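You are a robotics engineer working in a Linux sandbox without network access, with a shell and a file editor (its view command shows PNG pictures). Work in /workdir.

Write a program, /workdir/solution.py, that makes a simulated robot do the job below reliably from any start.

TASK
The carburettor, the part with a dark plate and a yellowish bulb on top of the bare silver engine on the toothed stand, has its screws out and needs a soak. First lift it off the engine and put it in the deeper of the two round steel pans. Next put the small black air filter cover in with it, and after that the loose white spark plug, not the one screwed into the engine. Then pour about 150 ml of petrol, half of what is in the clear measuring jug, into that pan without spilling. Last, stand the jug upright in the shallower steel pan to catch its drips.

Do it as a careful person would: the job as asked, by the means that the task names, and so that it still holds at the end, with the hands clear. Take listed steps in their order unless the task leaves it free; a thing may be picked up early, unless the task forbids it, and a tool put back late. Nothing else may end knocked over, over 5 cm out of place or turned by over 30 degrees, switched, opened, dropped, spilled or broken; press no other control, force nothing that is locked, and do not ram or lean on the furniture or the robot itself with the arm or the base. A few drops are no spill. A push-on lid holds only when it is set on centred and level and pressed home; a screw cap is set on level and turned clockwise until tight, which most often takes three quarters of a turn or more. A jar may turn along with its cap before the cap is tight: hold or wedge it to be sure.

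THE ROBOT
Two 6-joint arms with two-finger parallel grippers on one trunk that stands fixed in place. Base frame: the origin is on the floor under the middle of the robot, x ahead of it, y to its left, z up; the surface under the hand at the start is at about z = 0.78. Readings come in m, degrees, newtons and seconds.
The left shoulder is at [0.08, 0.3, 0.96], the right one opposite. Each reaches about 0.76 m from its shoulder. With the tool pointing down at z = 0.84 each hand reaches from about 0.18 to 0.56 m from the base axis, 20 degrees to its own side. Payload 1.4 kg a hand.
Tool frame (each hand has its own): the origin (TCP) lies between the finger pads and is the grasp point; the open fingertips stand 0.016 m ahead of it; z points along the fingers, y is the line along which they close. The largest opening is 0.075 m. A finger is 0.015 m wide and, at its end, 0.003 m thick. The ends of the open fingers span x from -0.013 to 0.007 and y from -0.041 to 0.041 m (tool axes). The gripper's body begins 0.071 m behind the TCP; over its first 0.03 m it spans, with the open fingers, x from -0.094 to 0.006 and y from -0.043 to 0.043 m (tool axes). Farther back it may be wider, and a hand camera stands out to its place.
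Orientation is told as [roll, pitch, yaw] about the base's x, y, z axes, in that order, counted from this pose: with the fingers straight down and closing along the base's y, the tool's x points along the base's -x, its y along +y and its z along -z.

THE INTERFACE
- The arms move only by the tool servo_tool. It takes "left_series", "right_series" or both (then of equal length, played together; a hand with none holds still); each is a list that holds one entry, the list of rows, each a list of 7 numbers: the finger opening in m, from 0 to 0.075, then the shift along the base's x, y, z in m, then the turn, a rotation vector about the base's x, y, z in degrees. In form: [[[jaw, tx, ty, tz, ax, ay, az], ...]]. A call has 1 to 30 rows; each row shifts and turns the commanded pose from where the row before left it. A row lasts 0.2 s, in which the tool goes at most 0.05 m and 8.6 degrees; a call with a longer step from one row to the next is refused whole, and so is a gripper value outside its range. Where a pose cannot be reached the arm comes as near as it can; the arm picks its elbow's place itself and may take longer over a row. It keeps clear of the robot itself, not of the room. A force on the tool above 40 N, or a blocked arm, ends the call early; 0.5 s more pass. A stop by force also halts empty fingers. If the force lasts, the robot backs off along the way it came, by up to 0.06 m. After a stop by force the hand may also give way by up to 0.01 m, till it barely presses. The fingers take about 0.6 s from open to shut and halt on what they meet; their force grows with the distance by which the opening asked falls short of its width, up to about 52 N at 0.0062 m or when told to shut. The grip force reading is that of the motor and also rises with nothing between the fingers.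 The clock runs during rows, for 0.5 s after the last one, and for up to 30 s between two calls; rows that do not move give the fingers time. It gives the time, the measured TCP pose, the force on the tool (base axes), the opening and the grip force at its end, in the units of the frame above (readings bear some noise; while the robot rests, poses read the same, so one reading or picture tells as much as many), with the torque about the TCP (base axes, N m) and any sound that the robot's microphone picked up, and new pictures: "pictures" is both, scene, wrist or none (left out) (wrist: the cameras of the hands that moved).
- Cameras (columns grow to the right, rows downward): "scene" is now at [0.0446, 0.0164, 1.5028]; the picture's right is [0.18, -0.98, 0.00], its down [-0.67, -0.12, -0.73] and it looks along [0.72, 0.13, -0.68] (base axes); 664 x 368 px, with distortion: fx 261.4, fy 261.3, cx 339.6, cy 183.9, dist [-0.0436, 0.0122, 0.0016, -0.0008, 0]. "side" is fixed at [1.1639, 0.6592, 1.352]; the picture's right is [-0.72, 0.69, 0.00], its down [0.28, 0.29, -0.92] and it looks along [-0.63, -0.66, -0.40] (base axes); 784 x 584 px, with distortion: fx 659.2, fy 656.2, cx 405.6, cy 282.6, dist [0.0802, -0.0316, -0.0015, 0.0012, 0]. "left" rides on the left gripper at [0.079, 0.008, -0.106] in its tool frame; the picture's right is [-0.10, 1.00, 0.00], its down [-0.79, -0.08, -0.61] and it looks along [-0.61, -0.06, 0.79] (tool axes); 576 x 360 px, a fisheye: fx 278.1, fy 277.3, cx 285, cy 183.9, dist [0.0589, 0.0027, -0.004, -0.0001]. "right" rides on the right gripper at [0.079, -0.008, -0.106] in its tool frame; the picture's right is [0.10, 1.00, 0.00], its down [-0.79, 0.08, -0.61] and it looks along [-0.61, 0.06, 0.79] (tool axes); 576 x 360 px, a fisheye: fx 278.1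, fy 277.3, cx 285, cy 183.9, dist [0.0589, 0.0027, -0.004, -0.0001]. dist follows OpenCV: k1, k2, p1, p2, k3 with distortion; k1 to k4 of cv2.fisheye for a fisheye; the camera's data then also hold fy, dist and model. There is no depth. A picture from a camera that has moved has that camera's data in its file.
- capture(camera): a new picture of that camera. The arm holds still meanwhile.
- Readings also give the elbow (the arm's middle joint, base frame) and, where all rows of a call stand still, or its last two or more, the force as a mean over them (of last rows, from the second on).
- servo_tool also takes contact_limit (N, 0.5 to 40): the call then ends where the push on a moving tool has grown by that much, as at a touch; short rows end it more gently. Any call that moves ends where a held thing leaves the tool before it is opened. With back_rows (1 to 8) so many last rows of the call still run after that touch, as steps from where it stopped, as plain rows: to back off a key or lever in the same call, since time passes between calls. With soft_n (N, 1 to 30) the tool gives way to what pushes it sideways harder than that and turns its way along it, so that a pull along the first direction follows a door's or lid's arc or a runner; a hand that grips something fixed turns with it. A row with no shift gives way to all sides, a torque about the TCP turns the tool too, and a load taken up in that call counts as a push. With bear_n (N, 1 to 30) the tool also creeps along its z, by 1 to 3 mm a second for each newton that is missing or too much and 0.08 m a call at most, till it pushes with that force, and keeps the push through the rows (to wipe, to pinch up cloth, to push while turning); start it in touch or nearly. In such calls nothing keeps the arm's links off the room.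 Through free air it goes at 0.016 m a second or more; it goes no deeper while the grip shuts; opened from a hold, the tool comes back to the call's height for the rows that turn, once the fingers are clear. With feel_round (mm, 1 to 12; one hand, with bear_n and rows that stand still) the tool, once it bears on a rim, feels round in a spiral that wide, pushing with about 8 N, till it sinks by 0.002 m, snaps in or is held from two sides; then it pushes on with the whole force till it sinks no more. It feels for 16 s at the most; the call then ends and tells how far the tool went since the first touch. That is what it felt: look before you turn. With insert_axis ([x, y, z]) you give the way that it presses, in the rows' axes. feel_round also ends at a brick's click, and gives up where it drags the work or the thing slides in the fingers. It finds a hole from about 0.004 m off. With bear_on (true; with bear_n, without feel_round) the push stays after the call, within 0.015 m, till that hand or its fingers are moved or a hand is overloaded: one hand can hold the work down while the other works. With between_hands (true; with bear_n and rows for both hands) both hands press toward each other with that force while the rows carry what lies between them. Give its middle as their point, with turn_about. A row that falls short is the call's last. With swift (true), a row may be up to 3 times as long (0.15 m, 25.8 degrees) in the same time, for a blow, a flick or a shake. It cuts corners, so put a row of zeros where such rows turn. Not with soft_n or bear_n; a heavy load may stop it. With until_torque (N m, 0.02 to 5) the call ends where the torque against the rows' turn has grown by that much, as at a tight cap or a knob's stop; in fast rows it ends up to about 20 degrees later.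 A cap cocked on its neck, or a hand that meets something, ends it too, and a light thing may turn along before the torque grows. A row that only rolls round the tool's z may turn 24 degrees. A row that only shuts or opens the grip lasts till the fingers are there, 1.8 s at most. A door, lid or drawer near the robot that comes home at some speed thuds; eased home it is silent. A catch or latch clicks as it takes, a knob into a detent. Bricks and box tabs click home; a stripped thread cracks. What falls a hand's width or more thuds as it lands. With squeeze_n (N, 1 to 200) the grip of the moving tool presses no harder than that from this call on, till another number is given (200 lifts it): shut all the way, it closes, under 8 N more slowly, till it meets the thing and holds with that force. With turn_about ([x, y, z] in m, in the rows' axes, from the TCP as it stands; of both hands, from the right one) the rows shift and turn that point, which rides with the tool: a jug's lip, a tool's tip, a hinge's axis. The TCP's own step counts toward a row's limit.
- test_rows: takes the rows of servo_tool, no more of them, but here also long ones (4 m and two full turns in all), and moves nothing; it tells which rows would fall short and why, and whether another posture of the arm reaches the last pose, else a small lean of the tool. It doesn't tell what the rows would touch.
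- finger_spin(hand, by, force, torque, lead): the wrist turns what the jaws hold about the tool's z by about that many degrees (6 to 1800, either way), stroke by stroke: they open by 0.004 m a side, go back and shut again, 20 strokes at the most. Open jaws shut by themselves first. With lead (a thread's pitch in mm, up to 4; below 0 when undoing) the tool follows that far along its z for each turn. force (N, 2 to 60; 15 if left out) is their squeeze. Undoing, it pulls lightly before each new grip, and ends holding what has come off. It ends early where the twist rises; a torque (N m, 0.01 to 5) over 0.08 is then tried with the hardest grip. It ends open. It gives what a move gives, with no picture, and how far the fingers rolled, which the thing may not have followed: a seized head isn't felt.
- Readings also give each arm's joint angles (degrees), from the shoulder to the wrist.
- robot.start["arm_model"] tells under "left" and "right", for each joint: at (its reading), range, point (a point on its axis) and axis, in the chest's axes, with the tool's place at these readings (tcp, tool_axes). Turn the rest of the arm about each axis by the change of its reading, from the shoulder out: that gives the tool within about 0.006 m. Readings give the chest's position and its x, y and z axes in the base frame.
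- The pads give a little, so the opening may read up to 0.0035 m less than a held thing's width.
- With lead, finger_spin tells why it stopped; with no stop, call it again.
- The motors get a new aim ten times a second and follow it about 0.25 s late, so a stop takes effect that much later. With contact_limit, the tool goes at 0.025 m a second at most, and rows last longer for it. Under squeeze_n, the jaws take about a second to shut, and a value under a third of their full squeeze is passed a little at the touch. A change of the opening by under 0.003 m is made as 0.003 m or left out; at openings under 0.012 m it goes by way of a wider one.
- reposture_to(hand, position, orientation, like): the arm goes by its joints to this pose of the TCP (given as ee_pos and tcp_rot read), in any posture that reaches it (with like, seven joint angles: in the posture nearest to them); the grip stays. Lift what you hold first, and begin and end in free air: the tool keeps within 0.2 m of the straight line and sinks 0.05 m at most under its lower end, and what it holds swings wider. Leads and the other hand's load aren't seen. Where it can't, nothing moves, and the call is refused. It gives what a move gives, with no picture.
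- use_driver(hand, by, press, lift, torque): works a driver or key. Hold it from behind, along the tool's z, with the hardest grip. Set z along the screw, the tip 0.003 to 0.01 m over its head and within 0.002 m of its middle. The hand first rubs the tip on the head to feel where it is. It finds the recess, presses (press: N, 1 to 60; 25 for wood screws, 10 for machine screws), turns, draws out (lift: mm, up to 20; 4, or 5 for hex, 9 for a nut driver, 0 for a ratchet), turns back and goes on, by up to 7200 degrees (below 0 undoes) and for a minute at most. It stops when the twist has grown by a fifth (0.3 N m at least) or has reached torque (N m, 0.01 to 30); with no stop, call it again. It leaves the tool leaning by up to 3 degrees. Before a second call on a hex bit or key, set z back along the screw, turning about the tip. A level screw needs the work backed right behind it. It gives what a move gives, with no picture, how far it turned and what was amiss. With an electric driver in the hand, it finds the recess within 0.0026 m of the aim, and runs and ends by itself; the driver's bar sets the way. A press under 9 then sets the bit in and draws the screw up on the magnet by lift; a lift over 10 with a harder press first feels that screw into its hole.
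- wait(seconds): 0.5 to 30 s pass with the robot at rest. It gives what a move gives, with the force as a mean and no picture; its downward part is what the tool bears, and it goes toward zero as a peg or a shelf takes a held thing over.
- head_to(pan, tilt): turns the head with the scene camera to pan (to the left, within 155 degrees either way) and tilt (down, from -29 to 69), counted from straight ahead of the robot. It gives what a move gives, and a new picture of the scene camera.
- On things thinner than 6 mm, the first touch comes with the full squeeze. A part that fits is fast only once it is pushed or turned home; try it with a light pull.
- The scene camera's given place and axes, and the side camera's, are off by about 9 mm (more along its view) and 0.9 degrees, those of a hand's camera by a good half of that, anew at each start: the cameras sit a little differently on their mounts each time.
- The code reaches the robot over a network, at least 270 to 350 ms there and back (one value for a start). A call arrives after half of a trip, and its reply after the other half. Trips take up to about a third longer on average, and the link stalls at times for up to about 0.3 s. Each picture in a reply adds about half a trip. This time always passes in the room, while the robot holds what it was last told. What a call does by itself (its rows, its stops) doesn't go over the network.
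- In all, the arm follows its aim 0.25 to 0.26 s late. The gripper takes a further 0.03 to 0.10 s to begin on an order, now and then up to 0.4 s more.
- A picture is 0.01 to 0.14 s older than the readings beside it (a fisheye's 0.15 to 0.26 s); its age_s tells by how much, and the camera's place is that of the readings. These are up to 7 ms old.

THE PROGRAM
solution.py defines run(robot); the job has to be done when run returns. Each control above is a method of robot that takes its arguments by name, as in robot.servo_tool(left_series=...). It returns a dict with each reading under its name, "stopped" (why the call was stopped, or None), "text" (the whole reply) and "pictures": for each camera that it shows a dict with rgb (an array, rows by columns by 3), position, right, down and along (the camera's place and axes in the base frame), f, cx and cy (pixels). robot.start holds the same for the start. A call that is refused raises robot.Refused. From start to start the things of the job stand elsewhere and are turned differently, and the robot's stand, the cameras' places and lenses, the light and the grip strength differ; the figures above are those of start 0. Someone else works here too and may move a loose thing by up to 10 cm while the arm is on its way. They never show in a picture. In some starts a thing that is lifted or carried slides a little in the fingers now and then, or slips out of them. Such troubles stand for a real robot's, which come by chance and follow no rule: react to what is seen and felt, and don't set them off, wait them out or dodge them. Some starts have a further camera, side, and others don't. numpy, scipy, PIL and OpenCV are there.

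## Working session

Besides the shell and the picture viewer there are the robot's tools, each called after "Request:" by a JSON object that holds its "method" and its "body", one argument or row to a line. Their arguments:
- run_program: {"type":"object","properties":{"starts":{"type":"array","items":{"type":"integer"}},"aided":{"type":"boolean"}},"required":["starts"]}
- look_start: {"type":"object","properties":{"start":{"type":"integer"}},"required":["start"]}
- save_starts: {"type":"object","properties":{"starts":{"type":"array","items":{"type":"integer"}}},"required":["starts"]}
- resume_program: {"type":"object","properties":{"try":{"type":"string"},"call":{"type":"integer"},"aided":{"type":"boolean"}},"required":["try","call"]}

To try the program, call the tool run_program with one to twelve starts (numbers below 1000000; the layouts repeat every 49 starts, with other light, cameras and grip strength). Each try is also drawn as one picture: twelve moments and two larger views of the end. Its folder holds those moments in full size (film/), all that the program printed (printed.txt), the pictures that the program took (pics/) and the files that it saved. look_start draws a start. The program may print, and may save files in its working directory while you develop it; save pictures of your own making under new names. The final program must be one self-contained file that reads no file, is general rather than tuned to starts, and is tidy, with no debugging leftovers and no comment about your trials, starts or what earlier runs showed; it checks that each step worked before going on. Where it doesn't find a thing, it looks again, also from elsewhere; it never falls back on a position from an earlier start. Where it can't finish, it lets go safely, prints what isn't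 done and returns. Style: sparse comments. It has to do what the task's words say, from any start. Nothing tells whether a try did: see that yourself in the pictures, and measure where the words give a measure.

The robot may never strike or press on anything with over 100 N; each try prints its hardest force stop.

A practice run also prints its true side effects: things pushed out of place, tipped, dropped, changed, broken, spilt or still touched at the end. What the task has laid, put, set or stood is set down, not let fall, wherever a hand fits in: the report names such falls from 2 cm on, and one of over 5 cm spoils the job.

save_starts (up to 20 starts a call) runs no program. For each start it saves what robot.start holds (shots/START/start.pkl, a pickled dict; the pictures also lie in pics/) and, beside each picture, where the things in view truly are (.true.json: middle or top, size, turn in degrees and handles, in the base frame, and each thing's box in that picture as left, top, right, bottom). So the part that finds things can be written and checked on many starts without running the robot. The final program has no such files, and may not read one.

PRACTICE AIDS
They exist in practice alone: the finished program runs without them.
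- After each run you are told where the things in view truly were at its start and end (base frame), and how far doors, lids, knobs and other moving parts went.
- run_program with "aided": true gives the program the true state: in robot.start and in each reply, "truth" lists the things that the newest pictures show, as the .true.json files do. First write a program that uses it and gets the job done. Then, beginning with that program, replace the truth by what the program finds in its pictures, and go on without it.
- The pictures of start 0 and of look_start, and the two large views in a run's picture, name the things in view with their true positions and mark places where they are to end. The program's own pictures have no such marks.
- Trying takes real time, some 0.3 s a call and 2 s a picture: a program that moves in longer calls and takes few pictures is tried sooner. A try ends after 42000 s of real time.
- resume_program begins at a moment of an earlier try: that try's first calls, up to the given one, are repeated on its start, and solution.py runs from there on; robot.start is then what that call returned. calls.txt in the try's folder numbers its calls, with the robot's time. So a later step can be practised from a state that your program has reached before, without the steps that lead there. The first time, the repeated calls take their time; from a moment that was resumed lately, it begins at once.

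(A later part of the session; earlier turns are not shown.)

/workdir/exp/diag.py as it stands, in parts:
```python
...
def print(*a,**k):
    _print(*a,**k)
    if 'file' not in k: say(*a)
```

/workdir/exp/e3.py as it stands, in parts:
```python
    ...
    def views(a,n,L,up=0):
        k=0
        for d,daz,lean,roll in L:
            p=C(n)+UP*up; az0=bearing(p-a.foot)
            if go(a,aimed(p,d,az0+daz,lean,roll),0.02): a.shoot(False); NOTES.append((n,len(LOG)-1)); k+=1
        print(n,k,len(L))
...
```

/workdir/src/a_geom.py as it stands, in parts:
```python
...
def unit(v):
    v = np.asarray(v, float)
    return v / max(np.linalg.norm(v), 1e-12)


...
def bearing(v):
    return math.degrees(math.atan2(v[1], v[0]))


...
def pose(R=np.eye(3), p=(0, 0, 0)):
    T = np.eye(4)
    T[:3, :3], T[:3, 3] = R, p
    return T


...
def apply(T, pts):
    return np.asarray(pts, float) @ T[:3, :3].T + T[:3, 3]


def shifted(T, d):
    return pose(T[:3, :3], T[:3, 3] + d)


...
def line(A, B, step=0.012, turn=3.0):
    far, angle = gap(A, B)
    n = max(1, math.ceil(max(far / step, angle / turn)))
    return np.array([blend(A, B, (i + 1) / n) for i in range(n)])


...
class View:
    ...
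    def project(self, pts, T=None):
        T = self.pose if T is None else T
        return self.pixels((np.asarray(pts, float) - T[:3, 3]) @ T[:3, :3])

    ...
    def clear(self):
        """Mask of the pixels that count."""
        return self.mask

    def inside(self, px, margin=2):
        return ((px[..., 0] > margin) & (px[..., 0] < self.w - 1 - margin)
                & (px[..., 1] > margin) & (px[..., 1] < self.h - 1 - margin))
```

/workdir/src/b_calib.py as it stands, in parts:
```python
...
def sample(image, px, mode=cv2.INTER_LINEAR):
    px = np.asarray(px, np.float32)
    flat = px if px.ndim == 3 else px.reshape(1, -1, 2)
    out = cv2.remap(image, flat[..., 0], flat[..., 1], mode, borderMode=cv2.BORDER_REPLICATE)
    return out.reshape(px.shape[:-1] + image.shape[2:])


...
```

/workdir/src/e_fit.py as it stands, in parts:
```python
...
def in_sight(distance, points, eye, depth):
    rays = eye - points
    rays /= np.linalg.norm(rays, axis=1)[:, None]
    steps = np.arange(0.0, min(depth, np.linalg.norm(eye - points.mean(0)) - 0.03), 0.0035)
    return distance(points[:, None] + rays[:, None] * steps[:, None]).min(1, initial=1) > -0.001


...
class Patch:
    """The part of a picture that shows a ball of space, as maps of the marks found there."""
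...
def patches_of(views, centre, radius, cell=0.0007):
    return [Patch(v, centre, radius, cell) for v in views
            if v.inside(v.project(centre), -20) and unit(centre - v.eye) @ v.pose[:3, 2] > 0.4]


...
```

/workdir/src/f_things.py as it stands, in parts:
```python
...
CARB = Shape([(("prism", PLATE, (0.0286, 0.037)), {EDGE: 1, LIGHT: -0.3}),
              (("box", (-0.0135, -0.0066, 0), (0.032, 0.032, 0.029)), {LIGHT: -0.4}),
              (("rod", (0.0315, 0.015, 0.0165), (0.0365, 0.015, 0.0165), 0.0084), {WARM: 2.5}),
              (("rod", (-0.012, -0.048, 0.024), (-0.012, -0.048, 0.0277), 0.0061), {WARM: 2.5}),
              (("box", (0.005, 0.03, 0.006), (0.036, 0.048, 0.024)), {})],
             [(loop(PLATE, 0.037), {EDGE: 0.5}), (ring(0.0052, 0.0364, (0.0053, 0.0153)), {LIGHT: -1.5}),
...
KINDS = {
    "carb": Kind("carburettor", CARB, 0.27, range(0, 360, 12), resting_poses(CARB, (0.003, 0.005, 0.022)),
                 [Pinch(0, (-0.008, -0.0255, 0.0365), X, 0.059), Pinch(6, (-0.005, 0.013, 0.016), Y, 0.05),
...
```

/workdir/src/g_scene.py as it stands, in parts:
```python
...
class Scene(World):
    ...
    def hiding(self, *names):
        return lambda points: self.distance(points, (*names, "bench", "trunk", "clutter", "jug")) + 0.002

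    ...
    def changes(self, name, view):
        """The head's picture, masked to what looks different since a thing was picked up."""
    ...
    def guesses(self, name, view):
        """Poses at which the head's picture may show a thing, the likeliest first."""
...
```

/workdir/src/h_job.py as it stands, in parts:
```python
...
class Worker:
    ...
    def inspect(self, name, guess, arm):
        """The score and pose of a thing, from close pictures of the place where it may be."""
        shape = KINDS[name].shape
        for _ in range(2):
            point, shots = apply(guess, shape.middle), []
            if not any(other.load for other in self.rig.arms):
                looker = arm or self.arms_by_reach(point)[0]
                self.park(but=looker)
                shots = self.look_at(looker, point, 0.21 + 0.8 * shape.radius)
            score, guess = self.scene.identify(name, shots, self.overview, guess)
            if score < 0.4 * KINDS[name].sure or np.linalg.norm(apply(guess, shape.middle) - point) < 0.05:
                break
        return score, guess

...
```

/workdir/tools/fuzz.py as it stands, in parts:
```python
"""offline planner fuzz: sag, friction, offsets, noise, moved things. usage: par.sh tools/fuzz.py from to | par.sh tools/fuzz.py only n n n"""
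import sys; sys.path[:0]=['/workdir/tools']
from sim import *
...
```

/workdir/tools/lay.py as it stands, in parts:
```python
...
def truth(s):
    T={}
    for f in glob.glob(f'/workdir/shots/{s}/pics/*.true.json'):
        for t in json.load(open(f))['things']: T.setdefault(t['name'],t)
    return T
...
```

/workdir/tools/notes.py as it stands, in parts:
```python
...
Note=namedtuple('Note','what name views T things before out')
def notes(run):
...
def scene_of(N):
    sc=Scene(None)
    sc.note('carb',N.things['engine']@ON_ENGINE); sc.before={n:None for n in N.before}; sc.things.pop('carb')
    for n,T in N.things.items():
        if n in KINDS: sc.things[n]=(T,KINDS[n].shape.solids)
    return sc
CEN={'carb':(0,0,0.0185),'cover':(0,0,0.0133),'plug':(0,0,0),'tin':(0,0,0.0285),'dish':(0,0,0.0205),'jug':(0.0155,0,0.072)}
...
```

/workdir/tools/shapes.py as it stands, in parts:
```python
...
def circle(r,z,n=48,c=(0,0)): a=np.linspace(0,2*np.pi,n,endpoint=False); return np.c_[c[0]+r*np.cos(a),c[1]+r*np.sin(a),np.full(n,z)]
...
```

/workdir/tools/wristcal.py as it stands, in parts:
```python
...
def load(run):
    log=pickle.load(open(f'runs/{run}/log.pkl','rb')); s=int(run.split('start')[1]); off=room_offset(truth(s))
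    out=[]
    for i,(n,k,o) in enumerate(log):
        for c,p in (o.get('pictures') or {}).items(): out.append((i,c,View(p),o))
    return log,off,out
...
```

View /workdir/v/m.png

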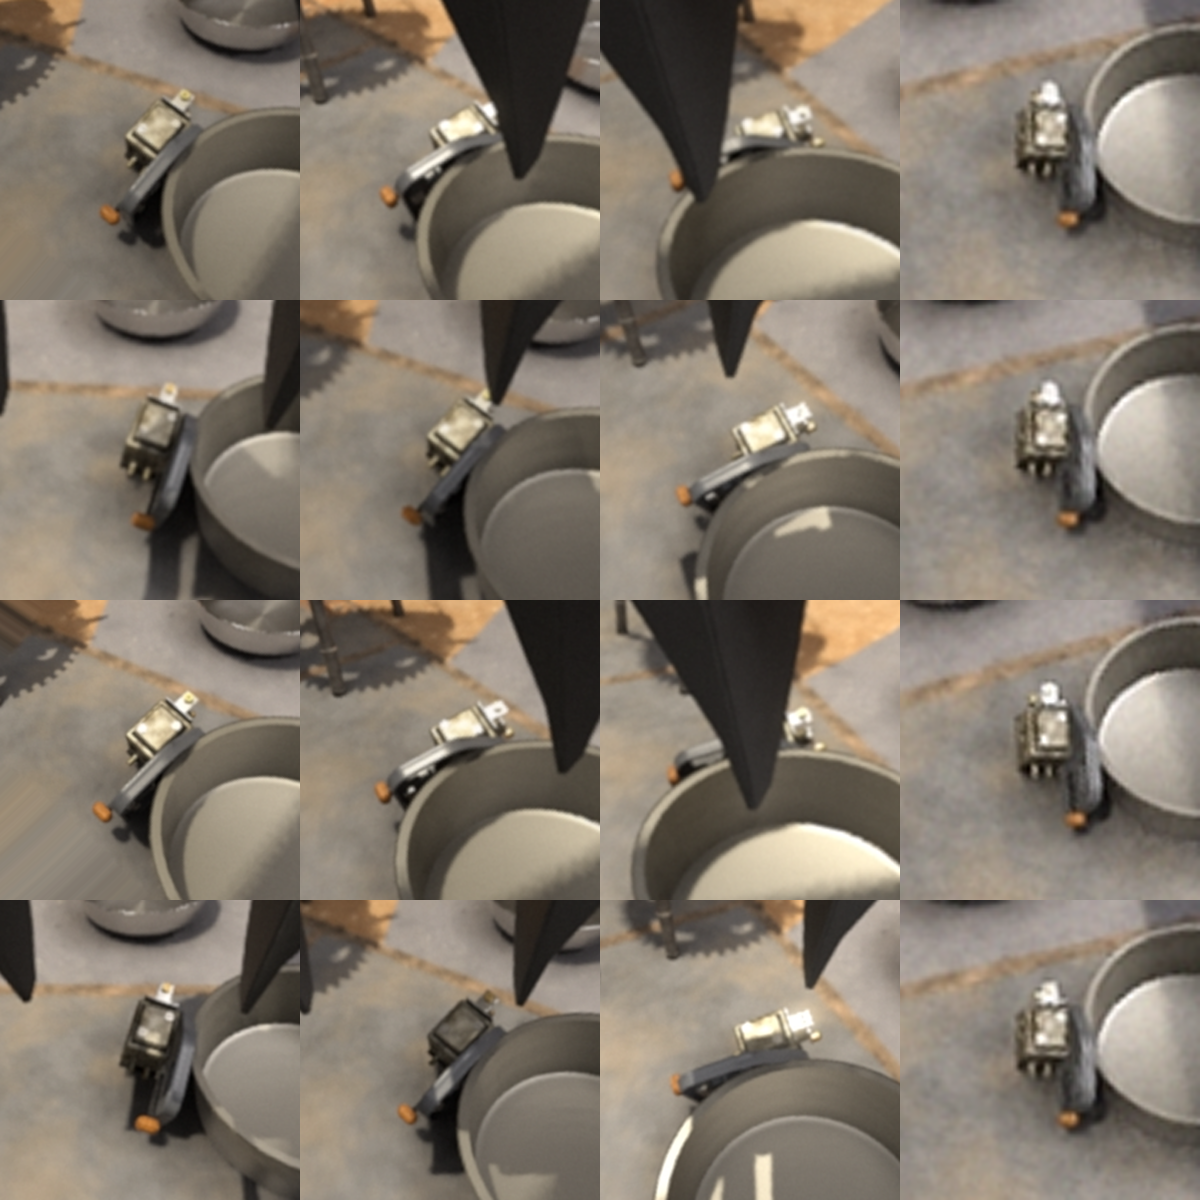

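```bash
cd /workdir && cp -r src old/src_034 && cat > tools/dset.py <<'EOF'
"""dropped-carb identify cases -> old/dset/*.pkl"""
import sys; sys.path.insert(0,'/workdir/tools')
from notes import *
import gc
os.makedirs('/workdir/old/dset',exist_ok=True)
for run in sys.argv[1:]:
    try: c,NS=notes(run)
    except Exception as e: print(run,'cannot load',repr(e)[:80]); continue
    before=None; out=[]
    for N in NS:
        if N.what!='identify' or N.name!='carb': continue
        if 'carb' not in N.before: before=N.views[-1]; start=N; continue
        tr=[v.truth['carburettor'] for v in N.views if 'carburettor' in v.truth]
        out.append((N,tr[0] if tr else None))
    keep=[]; cnt={}
    for N,t in out:
        ctr=np.array(t['centre']); g=apply(N.T,CARB.middle)
        near=np.linalg.norm(g-ctr)<0.06
        vis=sum(bool(v.inside(v.project(ctr),15)) and unit(ctr-v.eye)@v.pose[:3,2]>0.4 for v in N.views[:-1])
        key=(tuple((ctr/0.02).round()),near,vis>=2)
        cnt[key]=cnt.get(key,0)+1
        if cnt[key]<=(4 if vis>=2 else 3): keep.append((tuple(N),t,near,vis))
    for v in [v for k in keep for v in k[0][2]]+[before]:
        if not isinstance(v.rgb,bytes): v.rgb=cv2.imencode('.png',v.rgb)[1].tobytes()
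    pickle.dump((keep,before,start.things),open(f'/workdir/old/dset/{run}.pkl','wb'))
    print(run,len(out),'->',len(keep),sorted({(tuple(t['centre']),t['tilt']) for _,t,_,_ in keep})[:3],flush=True)
    del c,NS,out,keep; gc.collect()
EOF
(python tools/dset.py 018_start19 018_start20 018_start24 018_start26 018_start28 019_start19 019_start20 019_start26 020_start50 020_start52 020_start53 020_start56 020_start57 020_start60 020_start73 & python tools/dset.py 023_start116 023_start119 023_start127 024_start228 025_start249 025_start269 034_start409 034_start410 034_start411 034_start412 034_start413 034_start415 034_start416 034_start417 034_start418 034_start419; wait) 2>&1 | cut -c1-200; du -sh old/dset
```

```text
018_start19 14 -> 7 [((0.49, -0.174, 0.798), 180)]
023_start116 21 -> 11 [((0.416, -0.077, 0.798), 0)]
018_start20 9 -> 7 [((0.509, 0.173, 1.049), 0), ((0.51, 0.171, 1.049), 0)]
018_start24 1 -> 1 [((0.345, -0.172, 0.802), 0)]
023_start119 58 -> 3 [((0.179, -0.003, 0.073), 69)]
018_start26 14 -> 6 [((0.399, -0.093, 0.818), 28)]
023_start127 1 -> 1 [((0.454, -0.016, 0.815), 28)]
018_start28 6 -> 6 [((0.52, 0.24, 1.027), 36), ((0.521, 0.241, 1.027), 37)]
024_start228 1 -> 1 [((0.458, -0.135, 0.802), 0)]
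019_start19 56 -> 3 [((0.13, -1.397, 0.018), 180)]
019_start20 1 -> 1 [((0.506, 0.173, 1.049), 0)]
025_start249 57 -> 3 [((-1.183, -1.089, 0.018), 0)]
019_start26 2 -> 2 [((0.469, 0.151, 1.049), 0)]
025_start269 16 -> 12 [((0.347, -0.158, 0.804), 19), ((0.599, 0.007, 0.798), 0), ((0.599, 0.008, 0.798), 0)]
020_start50 44 -> 8 [((0.532, 0.074, 0.798), 0)]
034_start409 4 -> 4 [((0.334, 0.187, 0.798), 180)]
020_start52 1 -> 1 [((0.658, 0.002, 0.798), 180)]
020_start53 2 -> 2 [((0.4, -0.129, 0.802), 180)]
034_start410 55 -> 3 [((-0.533, -0.075, 0.018), 180)]
020_start56 8 -> 8 [((0.21, -0.065, 0.797), 33), ((0.211, -0.065, 0.796), 33), ((0.211, -0.065, 0.797), 33)]
020_start57 3 -> 3 [((0.38, 0.182, 0.798), 180), ((0.415, -0.109, 0.802), 180)]
034_start411 48 -> 11 [((0.416, -0.1, 0.821), 105), ((0.422, -0.102, 0.82), 108)]
034_start412 1 -> 1 [((0.459, -0.05, 0.802), 55)]
034_start413 1 -> 1 [((0.551, -0.013, 0.798), 180)]
034_start415 1 -> 1 [((0.524, -0.326, 0.798), 0)]
020_start60 18 -> 12 [((0.615, -0.105, 0.811), 163), ((0.617, -0.083, 0.811), 164)]
020_start73 1 -> 1 [((0.525, -0.108, 0.798), 0)]
034_start416 76 -> 11 [((0.418, -0.097, 0.798), 180)]
034_start417 2 -> 2 [((0.516, -0.065, 0.798), 180)]
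034_start418 1 -> 1 [((0.692, -0.259, 0.798), 180)]
034_start419 5 -> 5 [((0.438, -0.129, 0.802), 180), ((0.46, 0.034, 0.798), 180)]
264M	old/dset
```

```bash
cd /workdir && cat > tools/dlib.py <<'EOF'
import sys; sys.path.insert(0,'/workdir/tools')
from notes import *
import time
DRUNS=sorted(os.path.basename(f)[:-4] for f in glob.glob('/workdir/old/dset/0*.pkl'))
def dload(run):
    keep,before,things=pickle.load(open(f'/workdir/old/dset/{run}.pkl','rb'))
    for v in [v for k in keep for v in k[0][2]]+[before]:
        if isinstance(v.rgb,bytes): v.rgb=cv2.imdecode(np.frombuffer(v.rgb,np.uint8),1)
    return [(Note(*k[0]),*k[1:]) for k in keep],before,things
def miss(T,t):
    e=np.linalg.norm(apply(T,CEN['carb'])-t['centre'])*1e3
    return e,abs(math.degrees(math.acos(np.clip(T[2,2],-1,1)))-t['tilt'])
def good(T,t):
    e,a=miss(T,t); return e<14 and a<16
EOF
cat > /tmp/c.py <<'EOF'
from dlib import *
ims=[];best={}
for run in DRUNS:
    K,before,things=dload(run); seen=set()
    for N,t,near,vis in sorted(K,key=lambda k:(not k[2],-k[3])):
        key=tuple((np.array(t['centre'])/0.03).round())
        if key in seen or vis<2 or t['centre'][2]<0.5: continue
        seen.add(key)
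        p=Patch(N.views[min(1,len(N.views)-2)],np.array(t['centre']),0.075,0.0004)
        im=cv2.resize(p.rgb[...,::-1].astype(np.uint8),(230,230),interpolation=cv2.INTER_CUBIC)
        cv2.putText(im,f"{run[:3]}/{run[9:]} {t['tilt']} {N.out[0]:.2f} {good(N.out[1],t):d}",(3,14),0,0.5,(0,255,255),1); ims.append(im)
while len(ims)%7: ims.append(ims[0]*0)
cv2.imwrite('/workdir/v/m.png',np.vstack([np.hstack(ims[i:i+7]) for i in range(0,len(ims),7)]))
EOF
cd tools && cp /tmp/c.py d1.py && python d1.py
```

```text
(no output)
```

View /workdir/v/m.png

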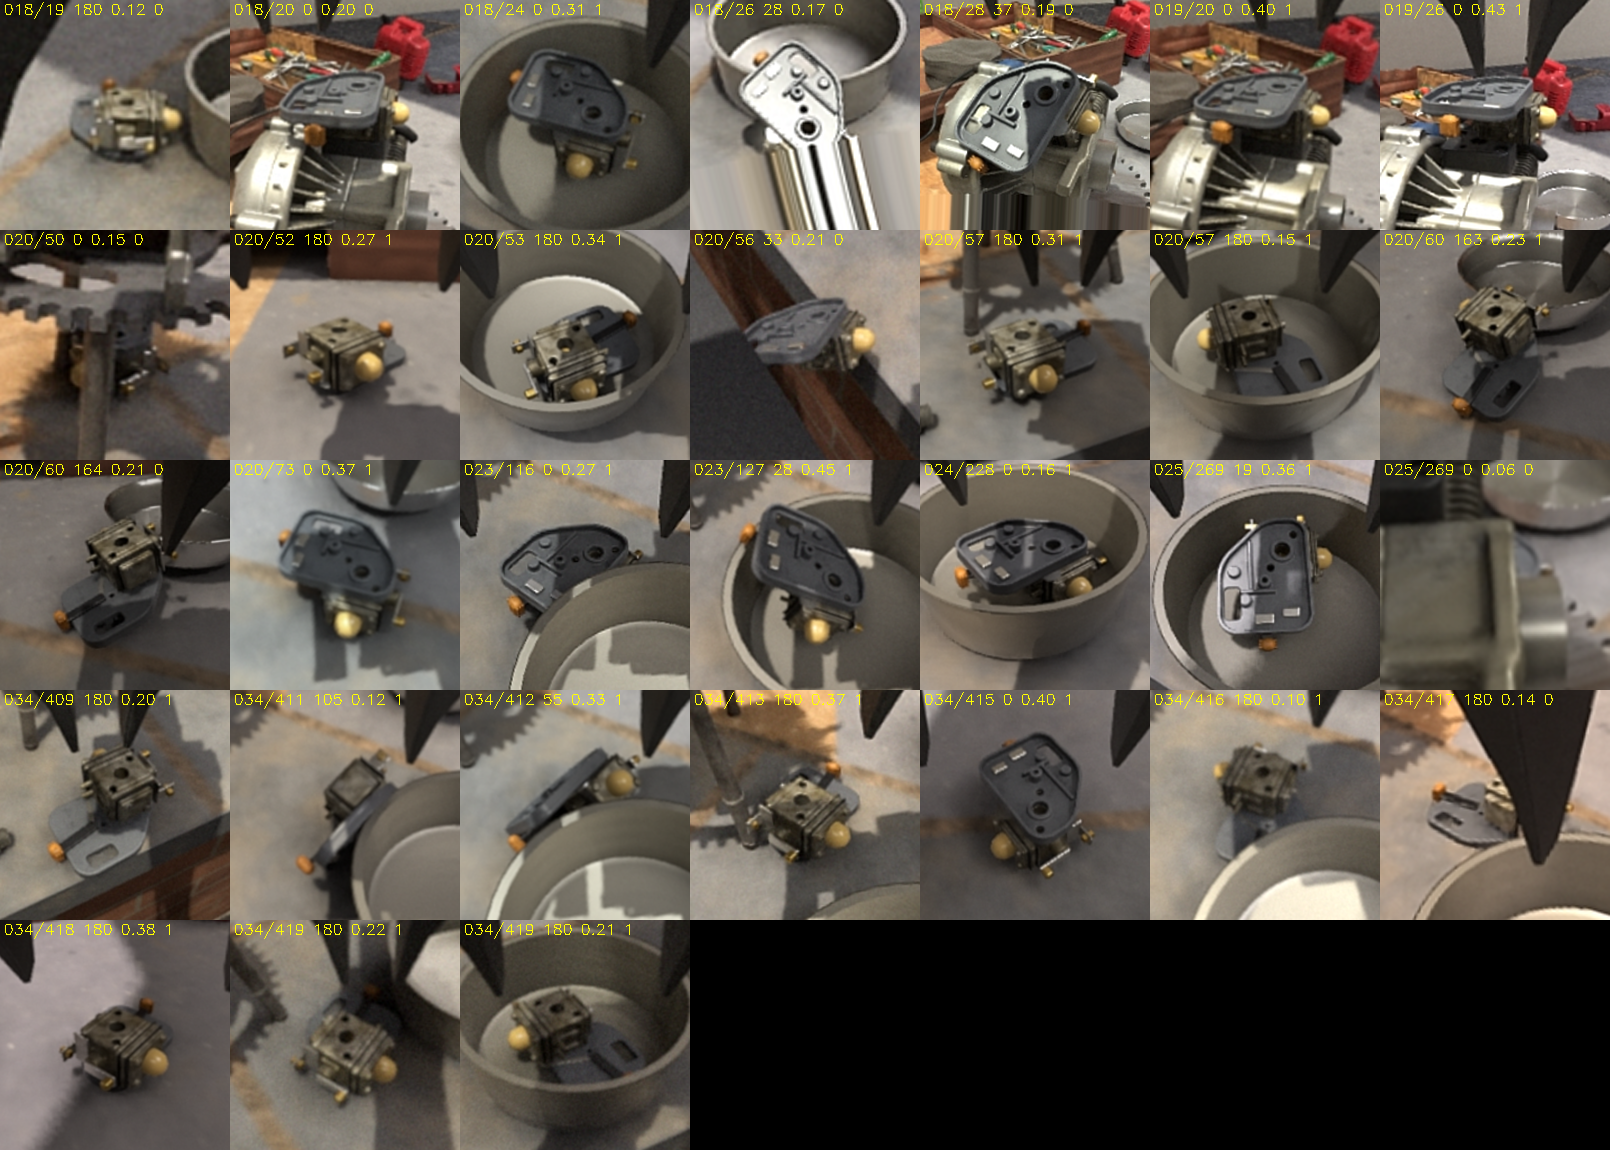

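```bash
cd /workdir/tools && cat > d2.py <<'EOF'
from dlib import *
res=0.00025
def plane(kind):
    u=np.arange(-0.045,0.055,res); U,V=np.meshgrid(u,u[::-1])
    if kind[0]=='z': return np.dstack([U,V,np.full_like(U,kind[1])]),np.array([0,0,kind[2]])
    if kind[0]=='x': return np.dstack([np.full_like(U,kind[1]),U,V]),np.array([kind[2],0,0])
    return np.dstack([U,np.full_like(U,kind[1]),V]),np.array([0,kind[2],0])
faces=[('z',0,-1),('z',0.0286,-1),('x',-0.0135,-1),('x',0.026,1),('y',-0.003,-1),('y',0.032,1)]
P=[plane(f) for f in faces]; acc=[0]*len(faces); w=[1e-6]*len(faces); n=[0]*len(faces)
for run in DRUNS:
    K,before,things=dload(run); k=0
    for N,t,near,vis in K:
        e,a=miss(N.out[1],t)
        if e>6 or a>7 or k>=2: continue
        k+=1; sc=scene_of(N)
        for v in N.views[:-1]:
            if not patches_of([v],apply(N.out[1],CARB.middle),0.05): continue
            T=N.out[1]
            for i,(G,nrm) in enumerate(P):
                c=apply(T,(0.006,0.015,0.014))+T[:3,:3]@nrm*0.02
                cs=unit(v.eye-c)@(T[:3,:3]@nrm)
                if cs<0.5 or not in_sight(sc.hiding('carb'),c[None],v.eye,0.3)[0]: continue
                px=v.project(apply(T,G.reshape(-1,3))).reshape(*G.shape[:2],2)
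                im=np.log(sample(v.rgb,px,cv2.INTER_CUBIC)+14.0); ok=(v.inside(px)*sample(v.clear(),px))[...,None]*cs
                acc[i]=acc[i]+(im-np.median(im))*ok; w[i]=w[i]+ok; n[i]+=1
ims=[]
for i,f in enumerate(faces):
    im=np.clip(128+190*(acc[i]/w[i])[...,::-1],0,255).astype(np.uint8).copy() if n[i] else np.zeros((400,400,3),np.uint8)
    im=cv2.resize(im,(500,500))
    for k in range(-40,51,10):
        p=int((k+45)*5); cv2.line(im,(p,490),(p,500),(0,255,255)); cv2.putText(im,str(k),(p-8,486),0,0.35,(0,255,255)); cv2.line(im,(0,499-p),(10,499-p),(0,255,255)); cv2.putText(im,str(k),(12,503-p),0,0.35,(0,255,255))
    cv2.putText(im,f'{f} n={n[i]}',(60,15),0,0.5,(0,0,255)); ims.append(im)
cv2.imwrite('/workdir/v/m.png',np.vstack([np.hstack(ims[:3]),np.hstack(ims[3:])]))
EOF
python d2.py
```

```text
(no output)
```

View /workdir/v/m.png

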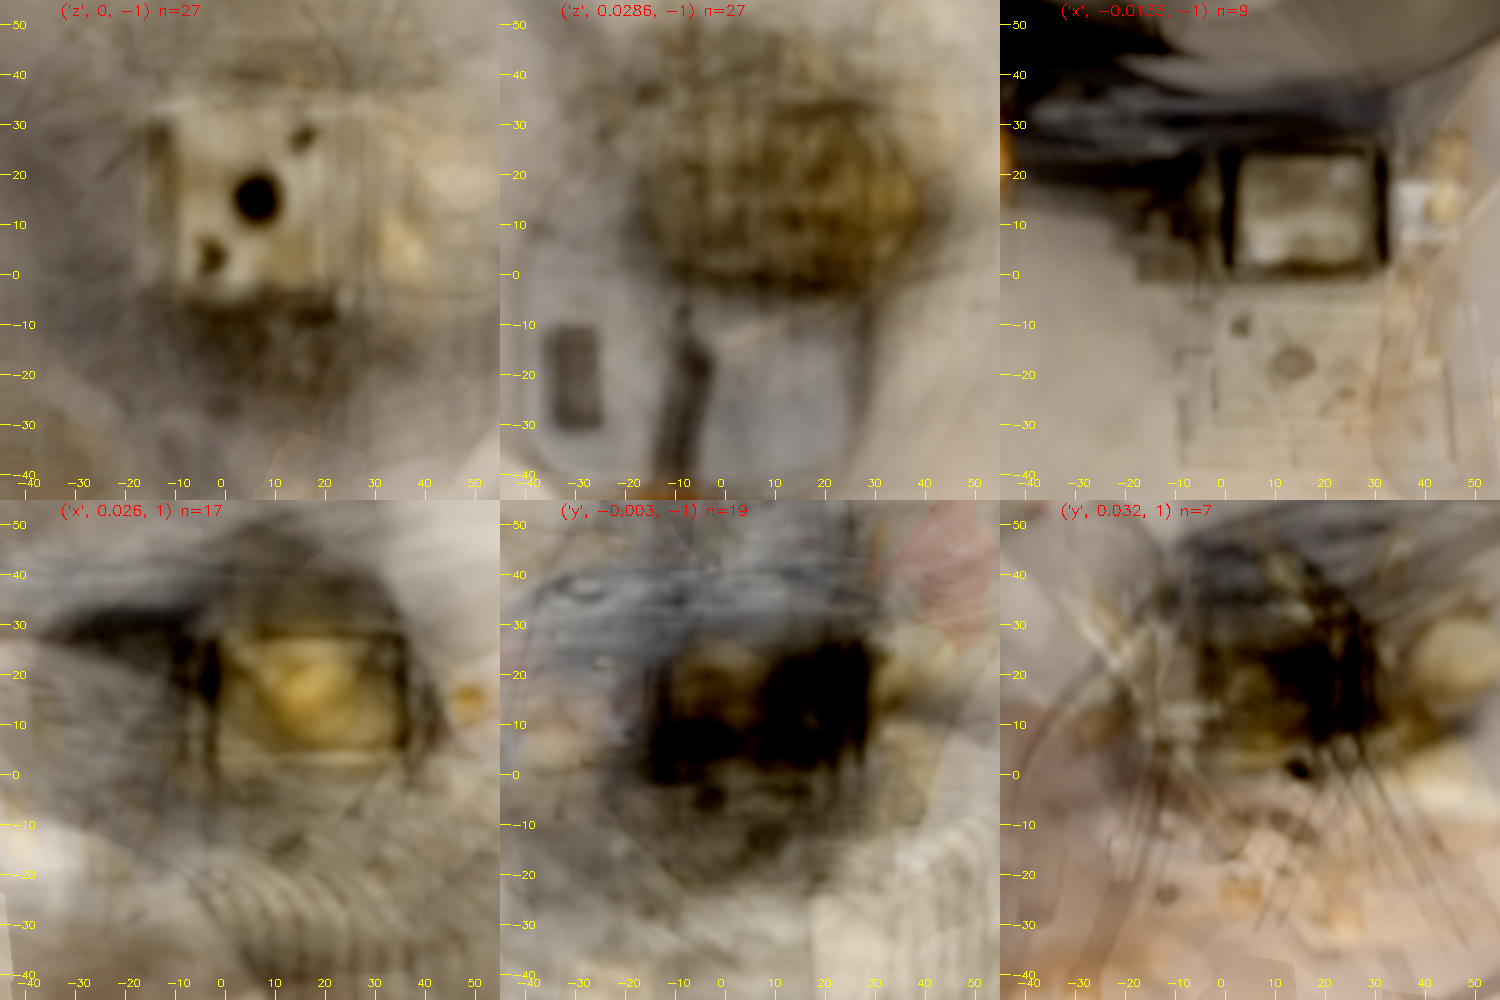

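```bash
cd /workdir/tools && cat > d3.py <<'EOF'
"""head guesses for dropped carb"""
from dlib import *
half=int(sys.argv[1])
for run in DRUNS[half::2]:
    K,before,things=dload(run); seen=set()
    for N,t,near,vis in K:
        head=N.views[-1]; key=tuple((np.array(t['centre'])/0.03).round())+(round(bearing(head.pose[:3,2])/20),)
        if key in seen or t['centre'][2]<0.5: continue
        seen.add(key)
        sc=scene_of(N); sc.before={'carb':before}; sc.edge=things['carb'][0,3]-0.222; sc.stood={'carb':things}
        sc.things['carb']=(shifted(things['carb'],(-0.02,-0.06,0)),CARB.solids)
        t0=time.time(); G=sc.guesses('carb',head)
        d=[np.linalg.norm(apply(T,CEN['carb'])-t['centre'])*1e3 for T in G]
        print('g',run,t['tilt'],'pan',key[-1],'rank',next((k for k,x in enumerate(d) if x<55),'MISS'),np.round(d).astype(int),f'{time.time()-t0:.0f}s',flush=True)
EOF
cat par.sh; cd .. && time tools/par.sh tools/d3.py > /tmp/g_old.txt; cat /tmp/g_old.txt
```

```text
#!/bin/bash
export OMP_NUM_THREADS=1 OPENBLAS_NUM_THREADS=1; f=$1; shift
python $f 0 "$@" >/tmp/o0 2>&1 & python $f 1 "$@" >/tmp/o1 2>&1; wait
if grep -q Traceback /tmp/o0 /tmp/o1; then cat /tmp/o0 /tmp/o1; else sort -k2,2 -s /tmp/o0 /tmp/o1; fi
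g 018_start19 180 pan 0 rank MISS [631 402 195] 23s
g 018_start19 180 pan 1 rank MISS [300 368 350] 23s
g 018_start19 180 pan 2 rank MISS [173 377 227] 20s
g 018_start19 180 pan 3 rank MISS [557 468 443] 22s
g 018_start20 0 pan 1 rank 0 [19 86 48] 22s
g 018_start20 0 pan 2 rank MISS [61] 0s
g 018_start20 0 pan 3 rank MISS [ 61 314 344] 14s
g 018_start24 0 pan 3 rank MISS [329 389 257] 14s
g 018_start26 28 pan 0 rank MISS [380 392 341] 23s
g 018_start26 28 pan 1 rank MISS [305 415 290] 23s
g 018_start28 37 pan 1 rank 0 [ 36 129  52] 13s
g 019_start20 0 pan 0 rank 0 [48 18 98] 9s
g 019_start26 0 pan 0 rank 0 [ 41 135 357] 21s
g 020_start50 0 pan 0 rank MISS [269 152 115] 22s
g 020_start50 0 pan 1 rank MISS [262 324 148] 23s
g 020_start50 0 pan -1 rank MISS [256 368 128] 24s
g 020_start52 180 pan 0 rank 0 [  3 373 579] 21s
g 020_start53 180 pan 0 rank MISS [ 75 345 418] 24s
g 020_start56 33 pan 0 rank MISS [374 416 508] 22s
g 020_start57 180 pan 0 rank 2 [298 335   6] 23s
g 020_start57 180 pan 0 rank 2 [407 413  55] 23s
g 020_start60 163 pan 0 rank MISS [401 407 322] 22s
g 020_start60 164 pan 0 rank 1 [386  29 379] 23s
g 020_start73 0 pan 0 rank 1 [390  45 393] 22s
g 023_start116 0 pan 0 rank 0 [  3 344 503] 23s
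g 023_start127 28 pan 0 rank 0 [ 22 322 460] 22s
g 024_start228 0 pan 0 rank MISS [409 233 229] 22s
g 025_start269 0 pan 0 rank 0 [ 30 337 331] 23s
g 025_start269 0 pan 1 rank 1 [320  29 409] 22s
g 025_start269 19 pan 0 rank 1 [408  40  79] 22s
g 034_start409 180 pan 0 rank MISS [283 327 335] 24s
g 034_start411 105 pan 0 rank 1 [150  19 344] 23s
g 034_start411 105 pan -1 rank MISS [320 367 141] 23s
g 034_start411 105 pan 1 rank MISS [154 391 427] 24s
g 034_start412 55 pan 0 rank 0 [ 27 321 308] 22s
g 034_start413 180 pan 0 rank 2 [146 278  44] 23s
g 034_start415 0 pan 0 rank 0 [  1 555 234] 22s
g 034_start416 180 pan 0 rank MISS [370 384 116] 21s
g 034_start416 180 pan 1 rank MISS [311 164 350] 22s
g 034_start416 180 pan -1 rank MISS [345 342 367] 21s
g 034_start417 180 pan 0 rank 2 [365 198  40] 22s
g 034_start418 180 pan 0 rank 0 [  9 554  56] 23s
g 034_start419 180 pan 0 rank 2 [172 283   6] 21s
g 034_start419 180 pan 0 rank MISS [388 411 295] 20s
real	8m3.144s
user	15m16.005s
sys	0m0.651s
```

```bash
cd /workdir/tools && cat > d4.py <<'EOF'
from dlib import *
ims=[]
for run in sys.argv[1:]:
    K,before,things=dload(run); N,t,_,_=K[0]; head=N.views[-1]
    sc=scene_of(N); sc.before={'carb':before}
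    f=sc.changes('carb',head); im=head.rgb[...,::-1].astype(np.uint8).copy()
    im=cv2.resize(im,None,fx=2,fy=2); m=cv2.resize(f.mask,None,fx=2,fy=2,interpolation=0)
    cv2.drawContours(im,cv2.findContours(m,cv2.RETR_LIST,cv2.CHAIN_APPROX_NONE)[0],-1,(0,255,0),1)
    p=(head.project(np.array(t['centre']))*2).astype(int); cv2.circle(im,tuple(p),45,(0,0,255),1)
    im=im[150:680,330:1000].copy(); cv2.putText(im,run,(5,20),0,0.7,(0,255,255),2); ims.append(cv2.resize(im,None,fx=0.8,fy=0.8,interpolation=cv2.INTER_AREA))
cv2.imwrite('/workdir/v/m.png',np.vstack([np.hstack(ims[i:i+3]) for i in range(0,len(ims),3)]))
EOF
python d4.py 034_start409 034_start411 034_start413 034_start416 034_start417 034_start419 020_start60 020_start56 020_start50
```

```text
(no output)
```

View /workdir/v/m.png

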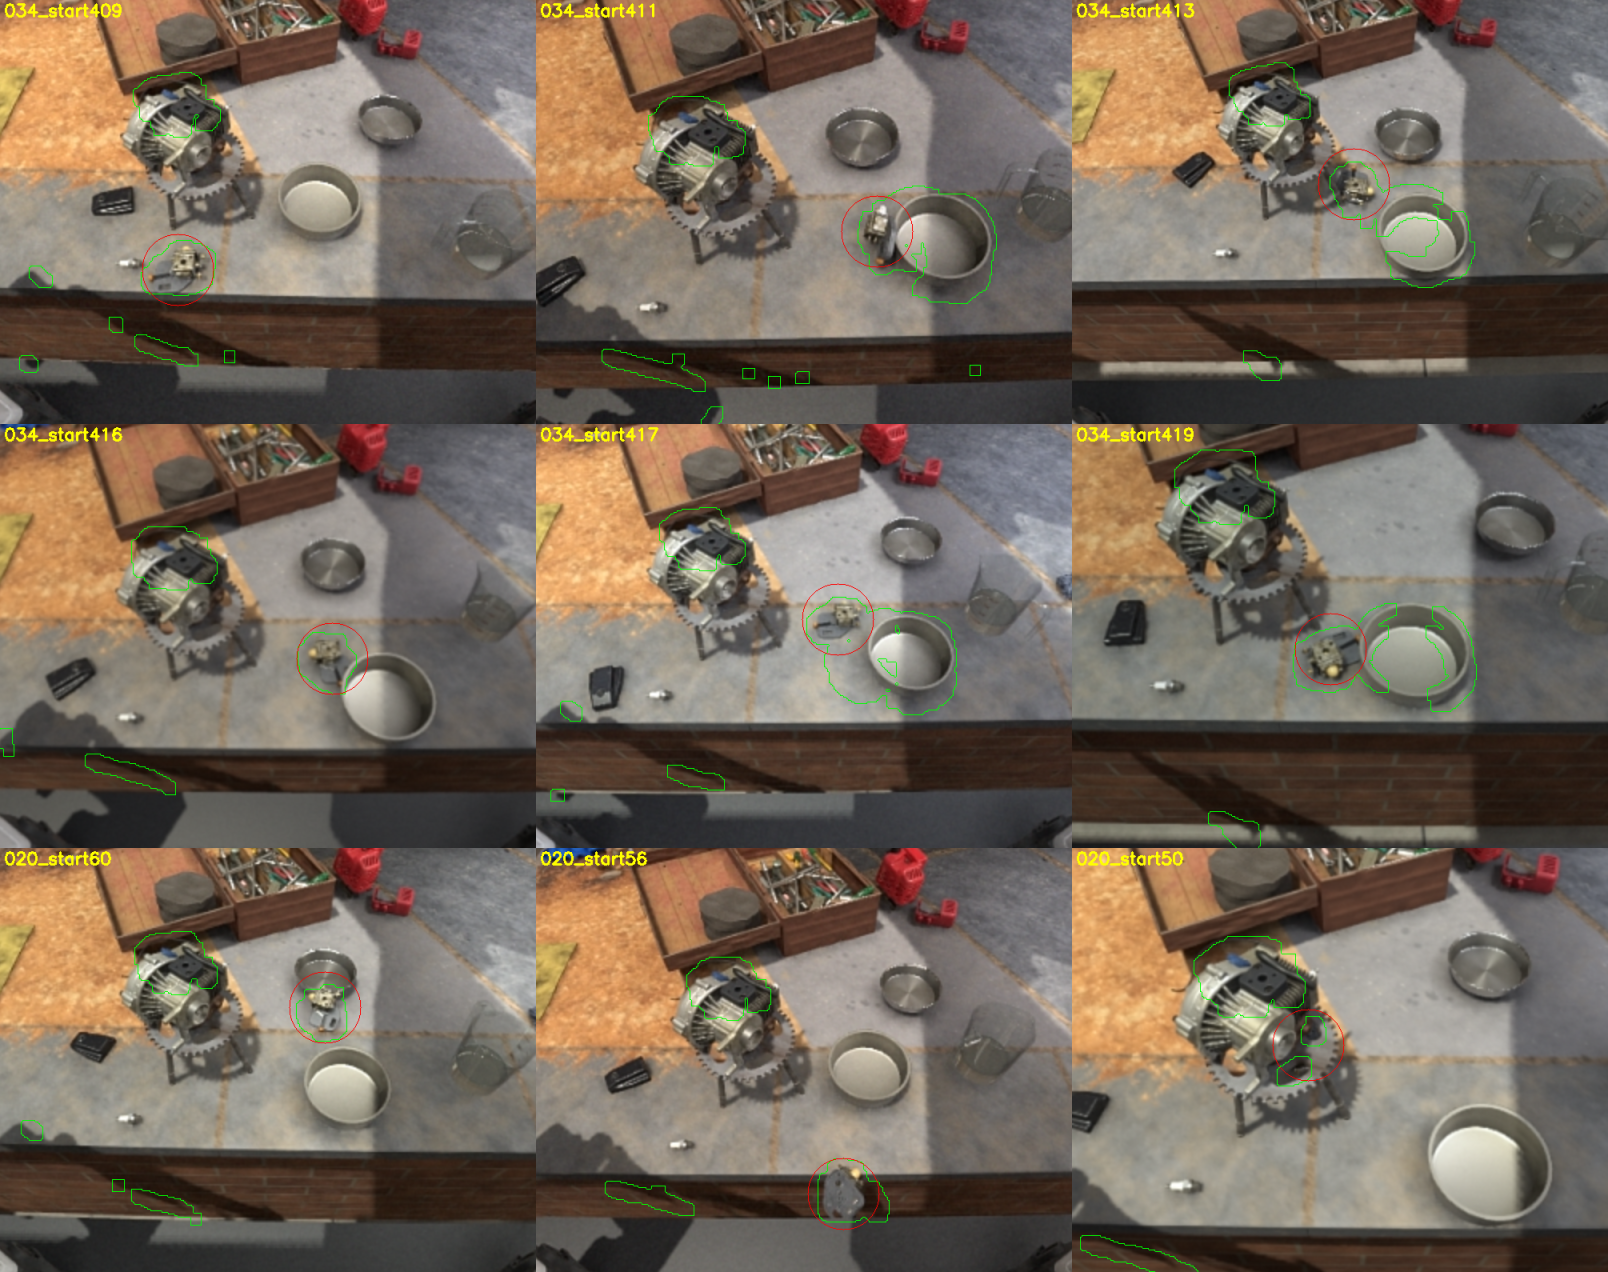

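```bash
cd /workdir/tools && cat > /tmp/t.py <<'EOF'
import pickle,sys
for run in sys.argv[1:]:
    log=pickle.load(open(f'/workdir/runs/{run}/log.pkl','rb')); last=None; out=[]
    for i,(n,k,o) in enumerate(log):
        for t in o.get('truth') or []:
            if t['name']=='steel wash tin':
                s=(tuple(t['centre'][:2]),t['yaw'])
                if s!=last: out.append(f'[{i}] {s}'); last=s
    print(run,' '.join(out))
EOF
python /tmp/t.py 034_start411 034_start412 034_start413 034_start415 034_start417 034_start419 033_start405 033_start406; sed -n 190,200p /workdir/runs/034_start419/calls.txt | cut -c1-150; sed -n 1,198p /workdir/src/d_plan.py | grep -n "def "
```

```text
034_start411 [0] ((0.416, -0.177), -82.0) [89] ((0.403, -0.206), -79.0) [461] ((0.403, -0.207), -79.0)
034_start412 [0] ((0.389, -0.133), 129.0) [93] ((0.387, -0.134), 130.0) [153] ((0.388, -0.134), 130.0) [154] ((0.387, -0.134), 130.0)
034_start413 [0] ((0.437, -0.128), 66.0) [88] ((0.418, -0.14), 62.0)
034_start415 [0] ((0.344, -0.1), 107.0) [87] ((0.327, -0.164), 76.0) [179] ((0.329, -0.158), 70.0) [181] ((0.328, -0.161), 70.0) [182] ((0.354, -0.102), 70.0) [183] ((0.351, -0.099), 70.0) [184] ((0.35, -0.097), 70.0) [185] ((0.35, -0.091), 70.0) [186] ((0.35, -0.092), 70.0) [188] ((0.351, -0.092), 70.0)
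034_start417 [0] ((0.429, -0.155), 179.0) [85] ((0.42, -0.198), 163.0) [182] ((0.424, -0.206), 156.0) [184] ((0.42, -0.208), 155.0) [185] ((0.423, -0.172), 154.0) [186] ((0.428, -0.168), 154.0) [187] ((0.428, -0.167), 154.0) [188] ((0.442, -0.161), 155.0) [190] ((0.441, -0.161), 155.0) [192] ((0.436, -0.162), 156.0)
034_start419 [0] ((0.445, -0.08), -163.0) [117] ((0.444, -0.091), -164.0) [188] ((0.444, -0.092), -164.0) [190] ((0.444, -0.094), -165.0) [194] ((0.444, -0.13), -166.0)
033_start405 [0] ((0.427, -0.019), 86.0) [138] ((0.431, -0.027), 79.0) [140] ((0.43, -0.027), 79.0) [141] ((0.441, 0.032), 79.0) [142] ((0.443, 0.035), 79.0) [143] ((0.444, 0.036), 79.0) [144] ((0.451, 0.034), 80.0) [145] ((0.452, 0.034), 80.0) [147] ((0.45, 0.032), 79.0) [246] ((0.451, 0.032), 79.0) [247] ((0.452, 0.031), 78.0)
033_start406 [0] ((0.431, -0.062), -94.0) [134] ((0.439, -0.059), -102.0) [136] ((0.439, -0.058), -102.0) [137] ((0.43, -0.14), -102.0) [138] ((0.431, -0.143), -102.0) [139] ((0.43, -0.143), -102.0) [140] ((0.429, -0.14), -102.0) [141] ((0.432, -0.138), -102.0) [142] ((0.432, -0.137), -102.0) [143] ((0.432, -0.136), -102.0) [144] ((0.432, -0.137), -102.0) [246] ((0.434, -0.138), -102.0)
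190 731.4 s servo_tool
191 732.9 s wait
192 735.7 s servo_tool
193 736.0 s capture
194 746.6 s servo_tool
195 751.5 s servo_tool
196 751.8 s capture
197 753.4 s servo_tool
198 754.6 s servo_tool
199 754.9 s capture
200 763.3 s servo_tool
5:def hand_balls(opening):
20:def arm_balls(arm, q, opening=None):
34:def box_distance(p, low, high):
39:def solid_distance(solid, p):
59:def resting_heights(relief, points, spots):
68:    def __init__(self):
75:    def distance(self, points, skip=()):
84:    def relief(self, centre, half, skip=()):
92:    def lowered(self, T, points, spare=0.0, skip=()):
98:    def clearance(self, arm, q, opening=None, skip=()):
108:    def stopovers(self, arm, ends, count, rng):
121:    def route(self, arm, goal, margin=0.03):
127:        def leg(a, b):
131:        def free(qs):
172:    def choose(self, arm, options, opening=None, touch=(), room=4, least=0.002):
191:def aimed(point, far, azimuth, lean, roll=0.0):
197:def back(T, far):
```

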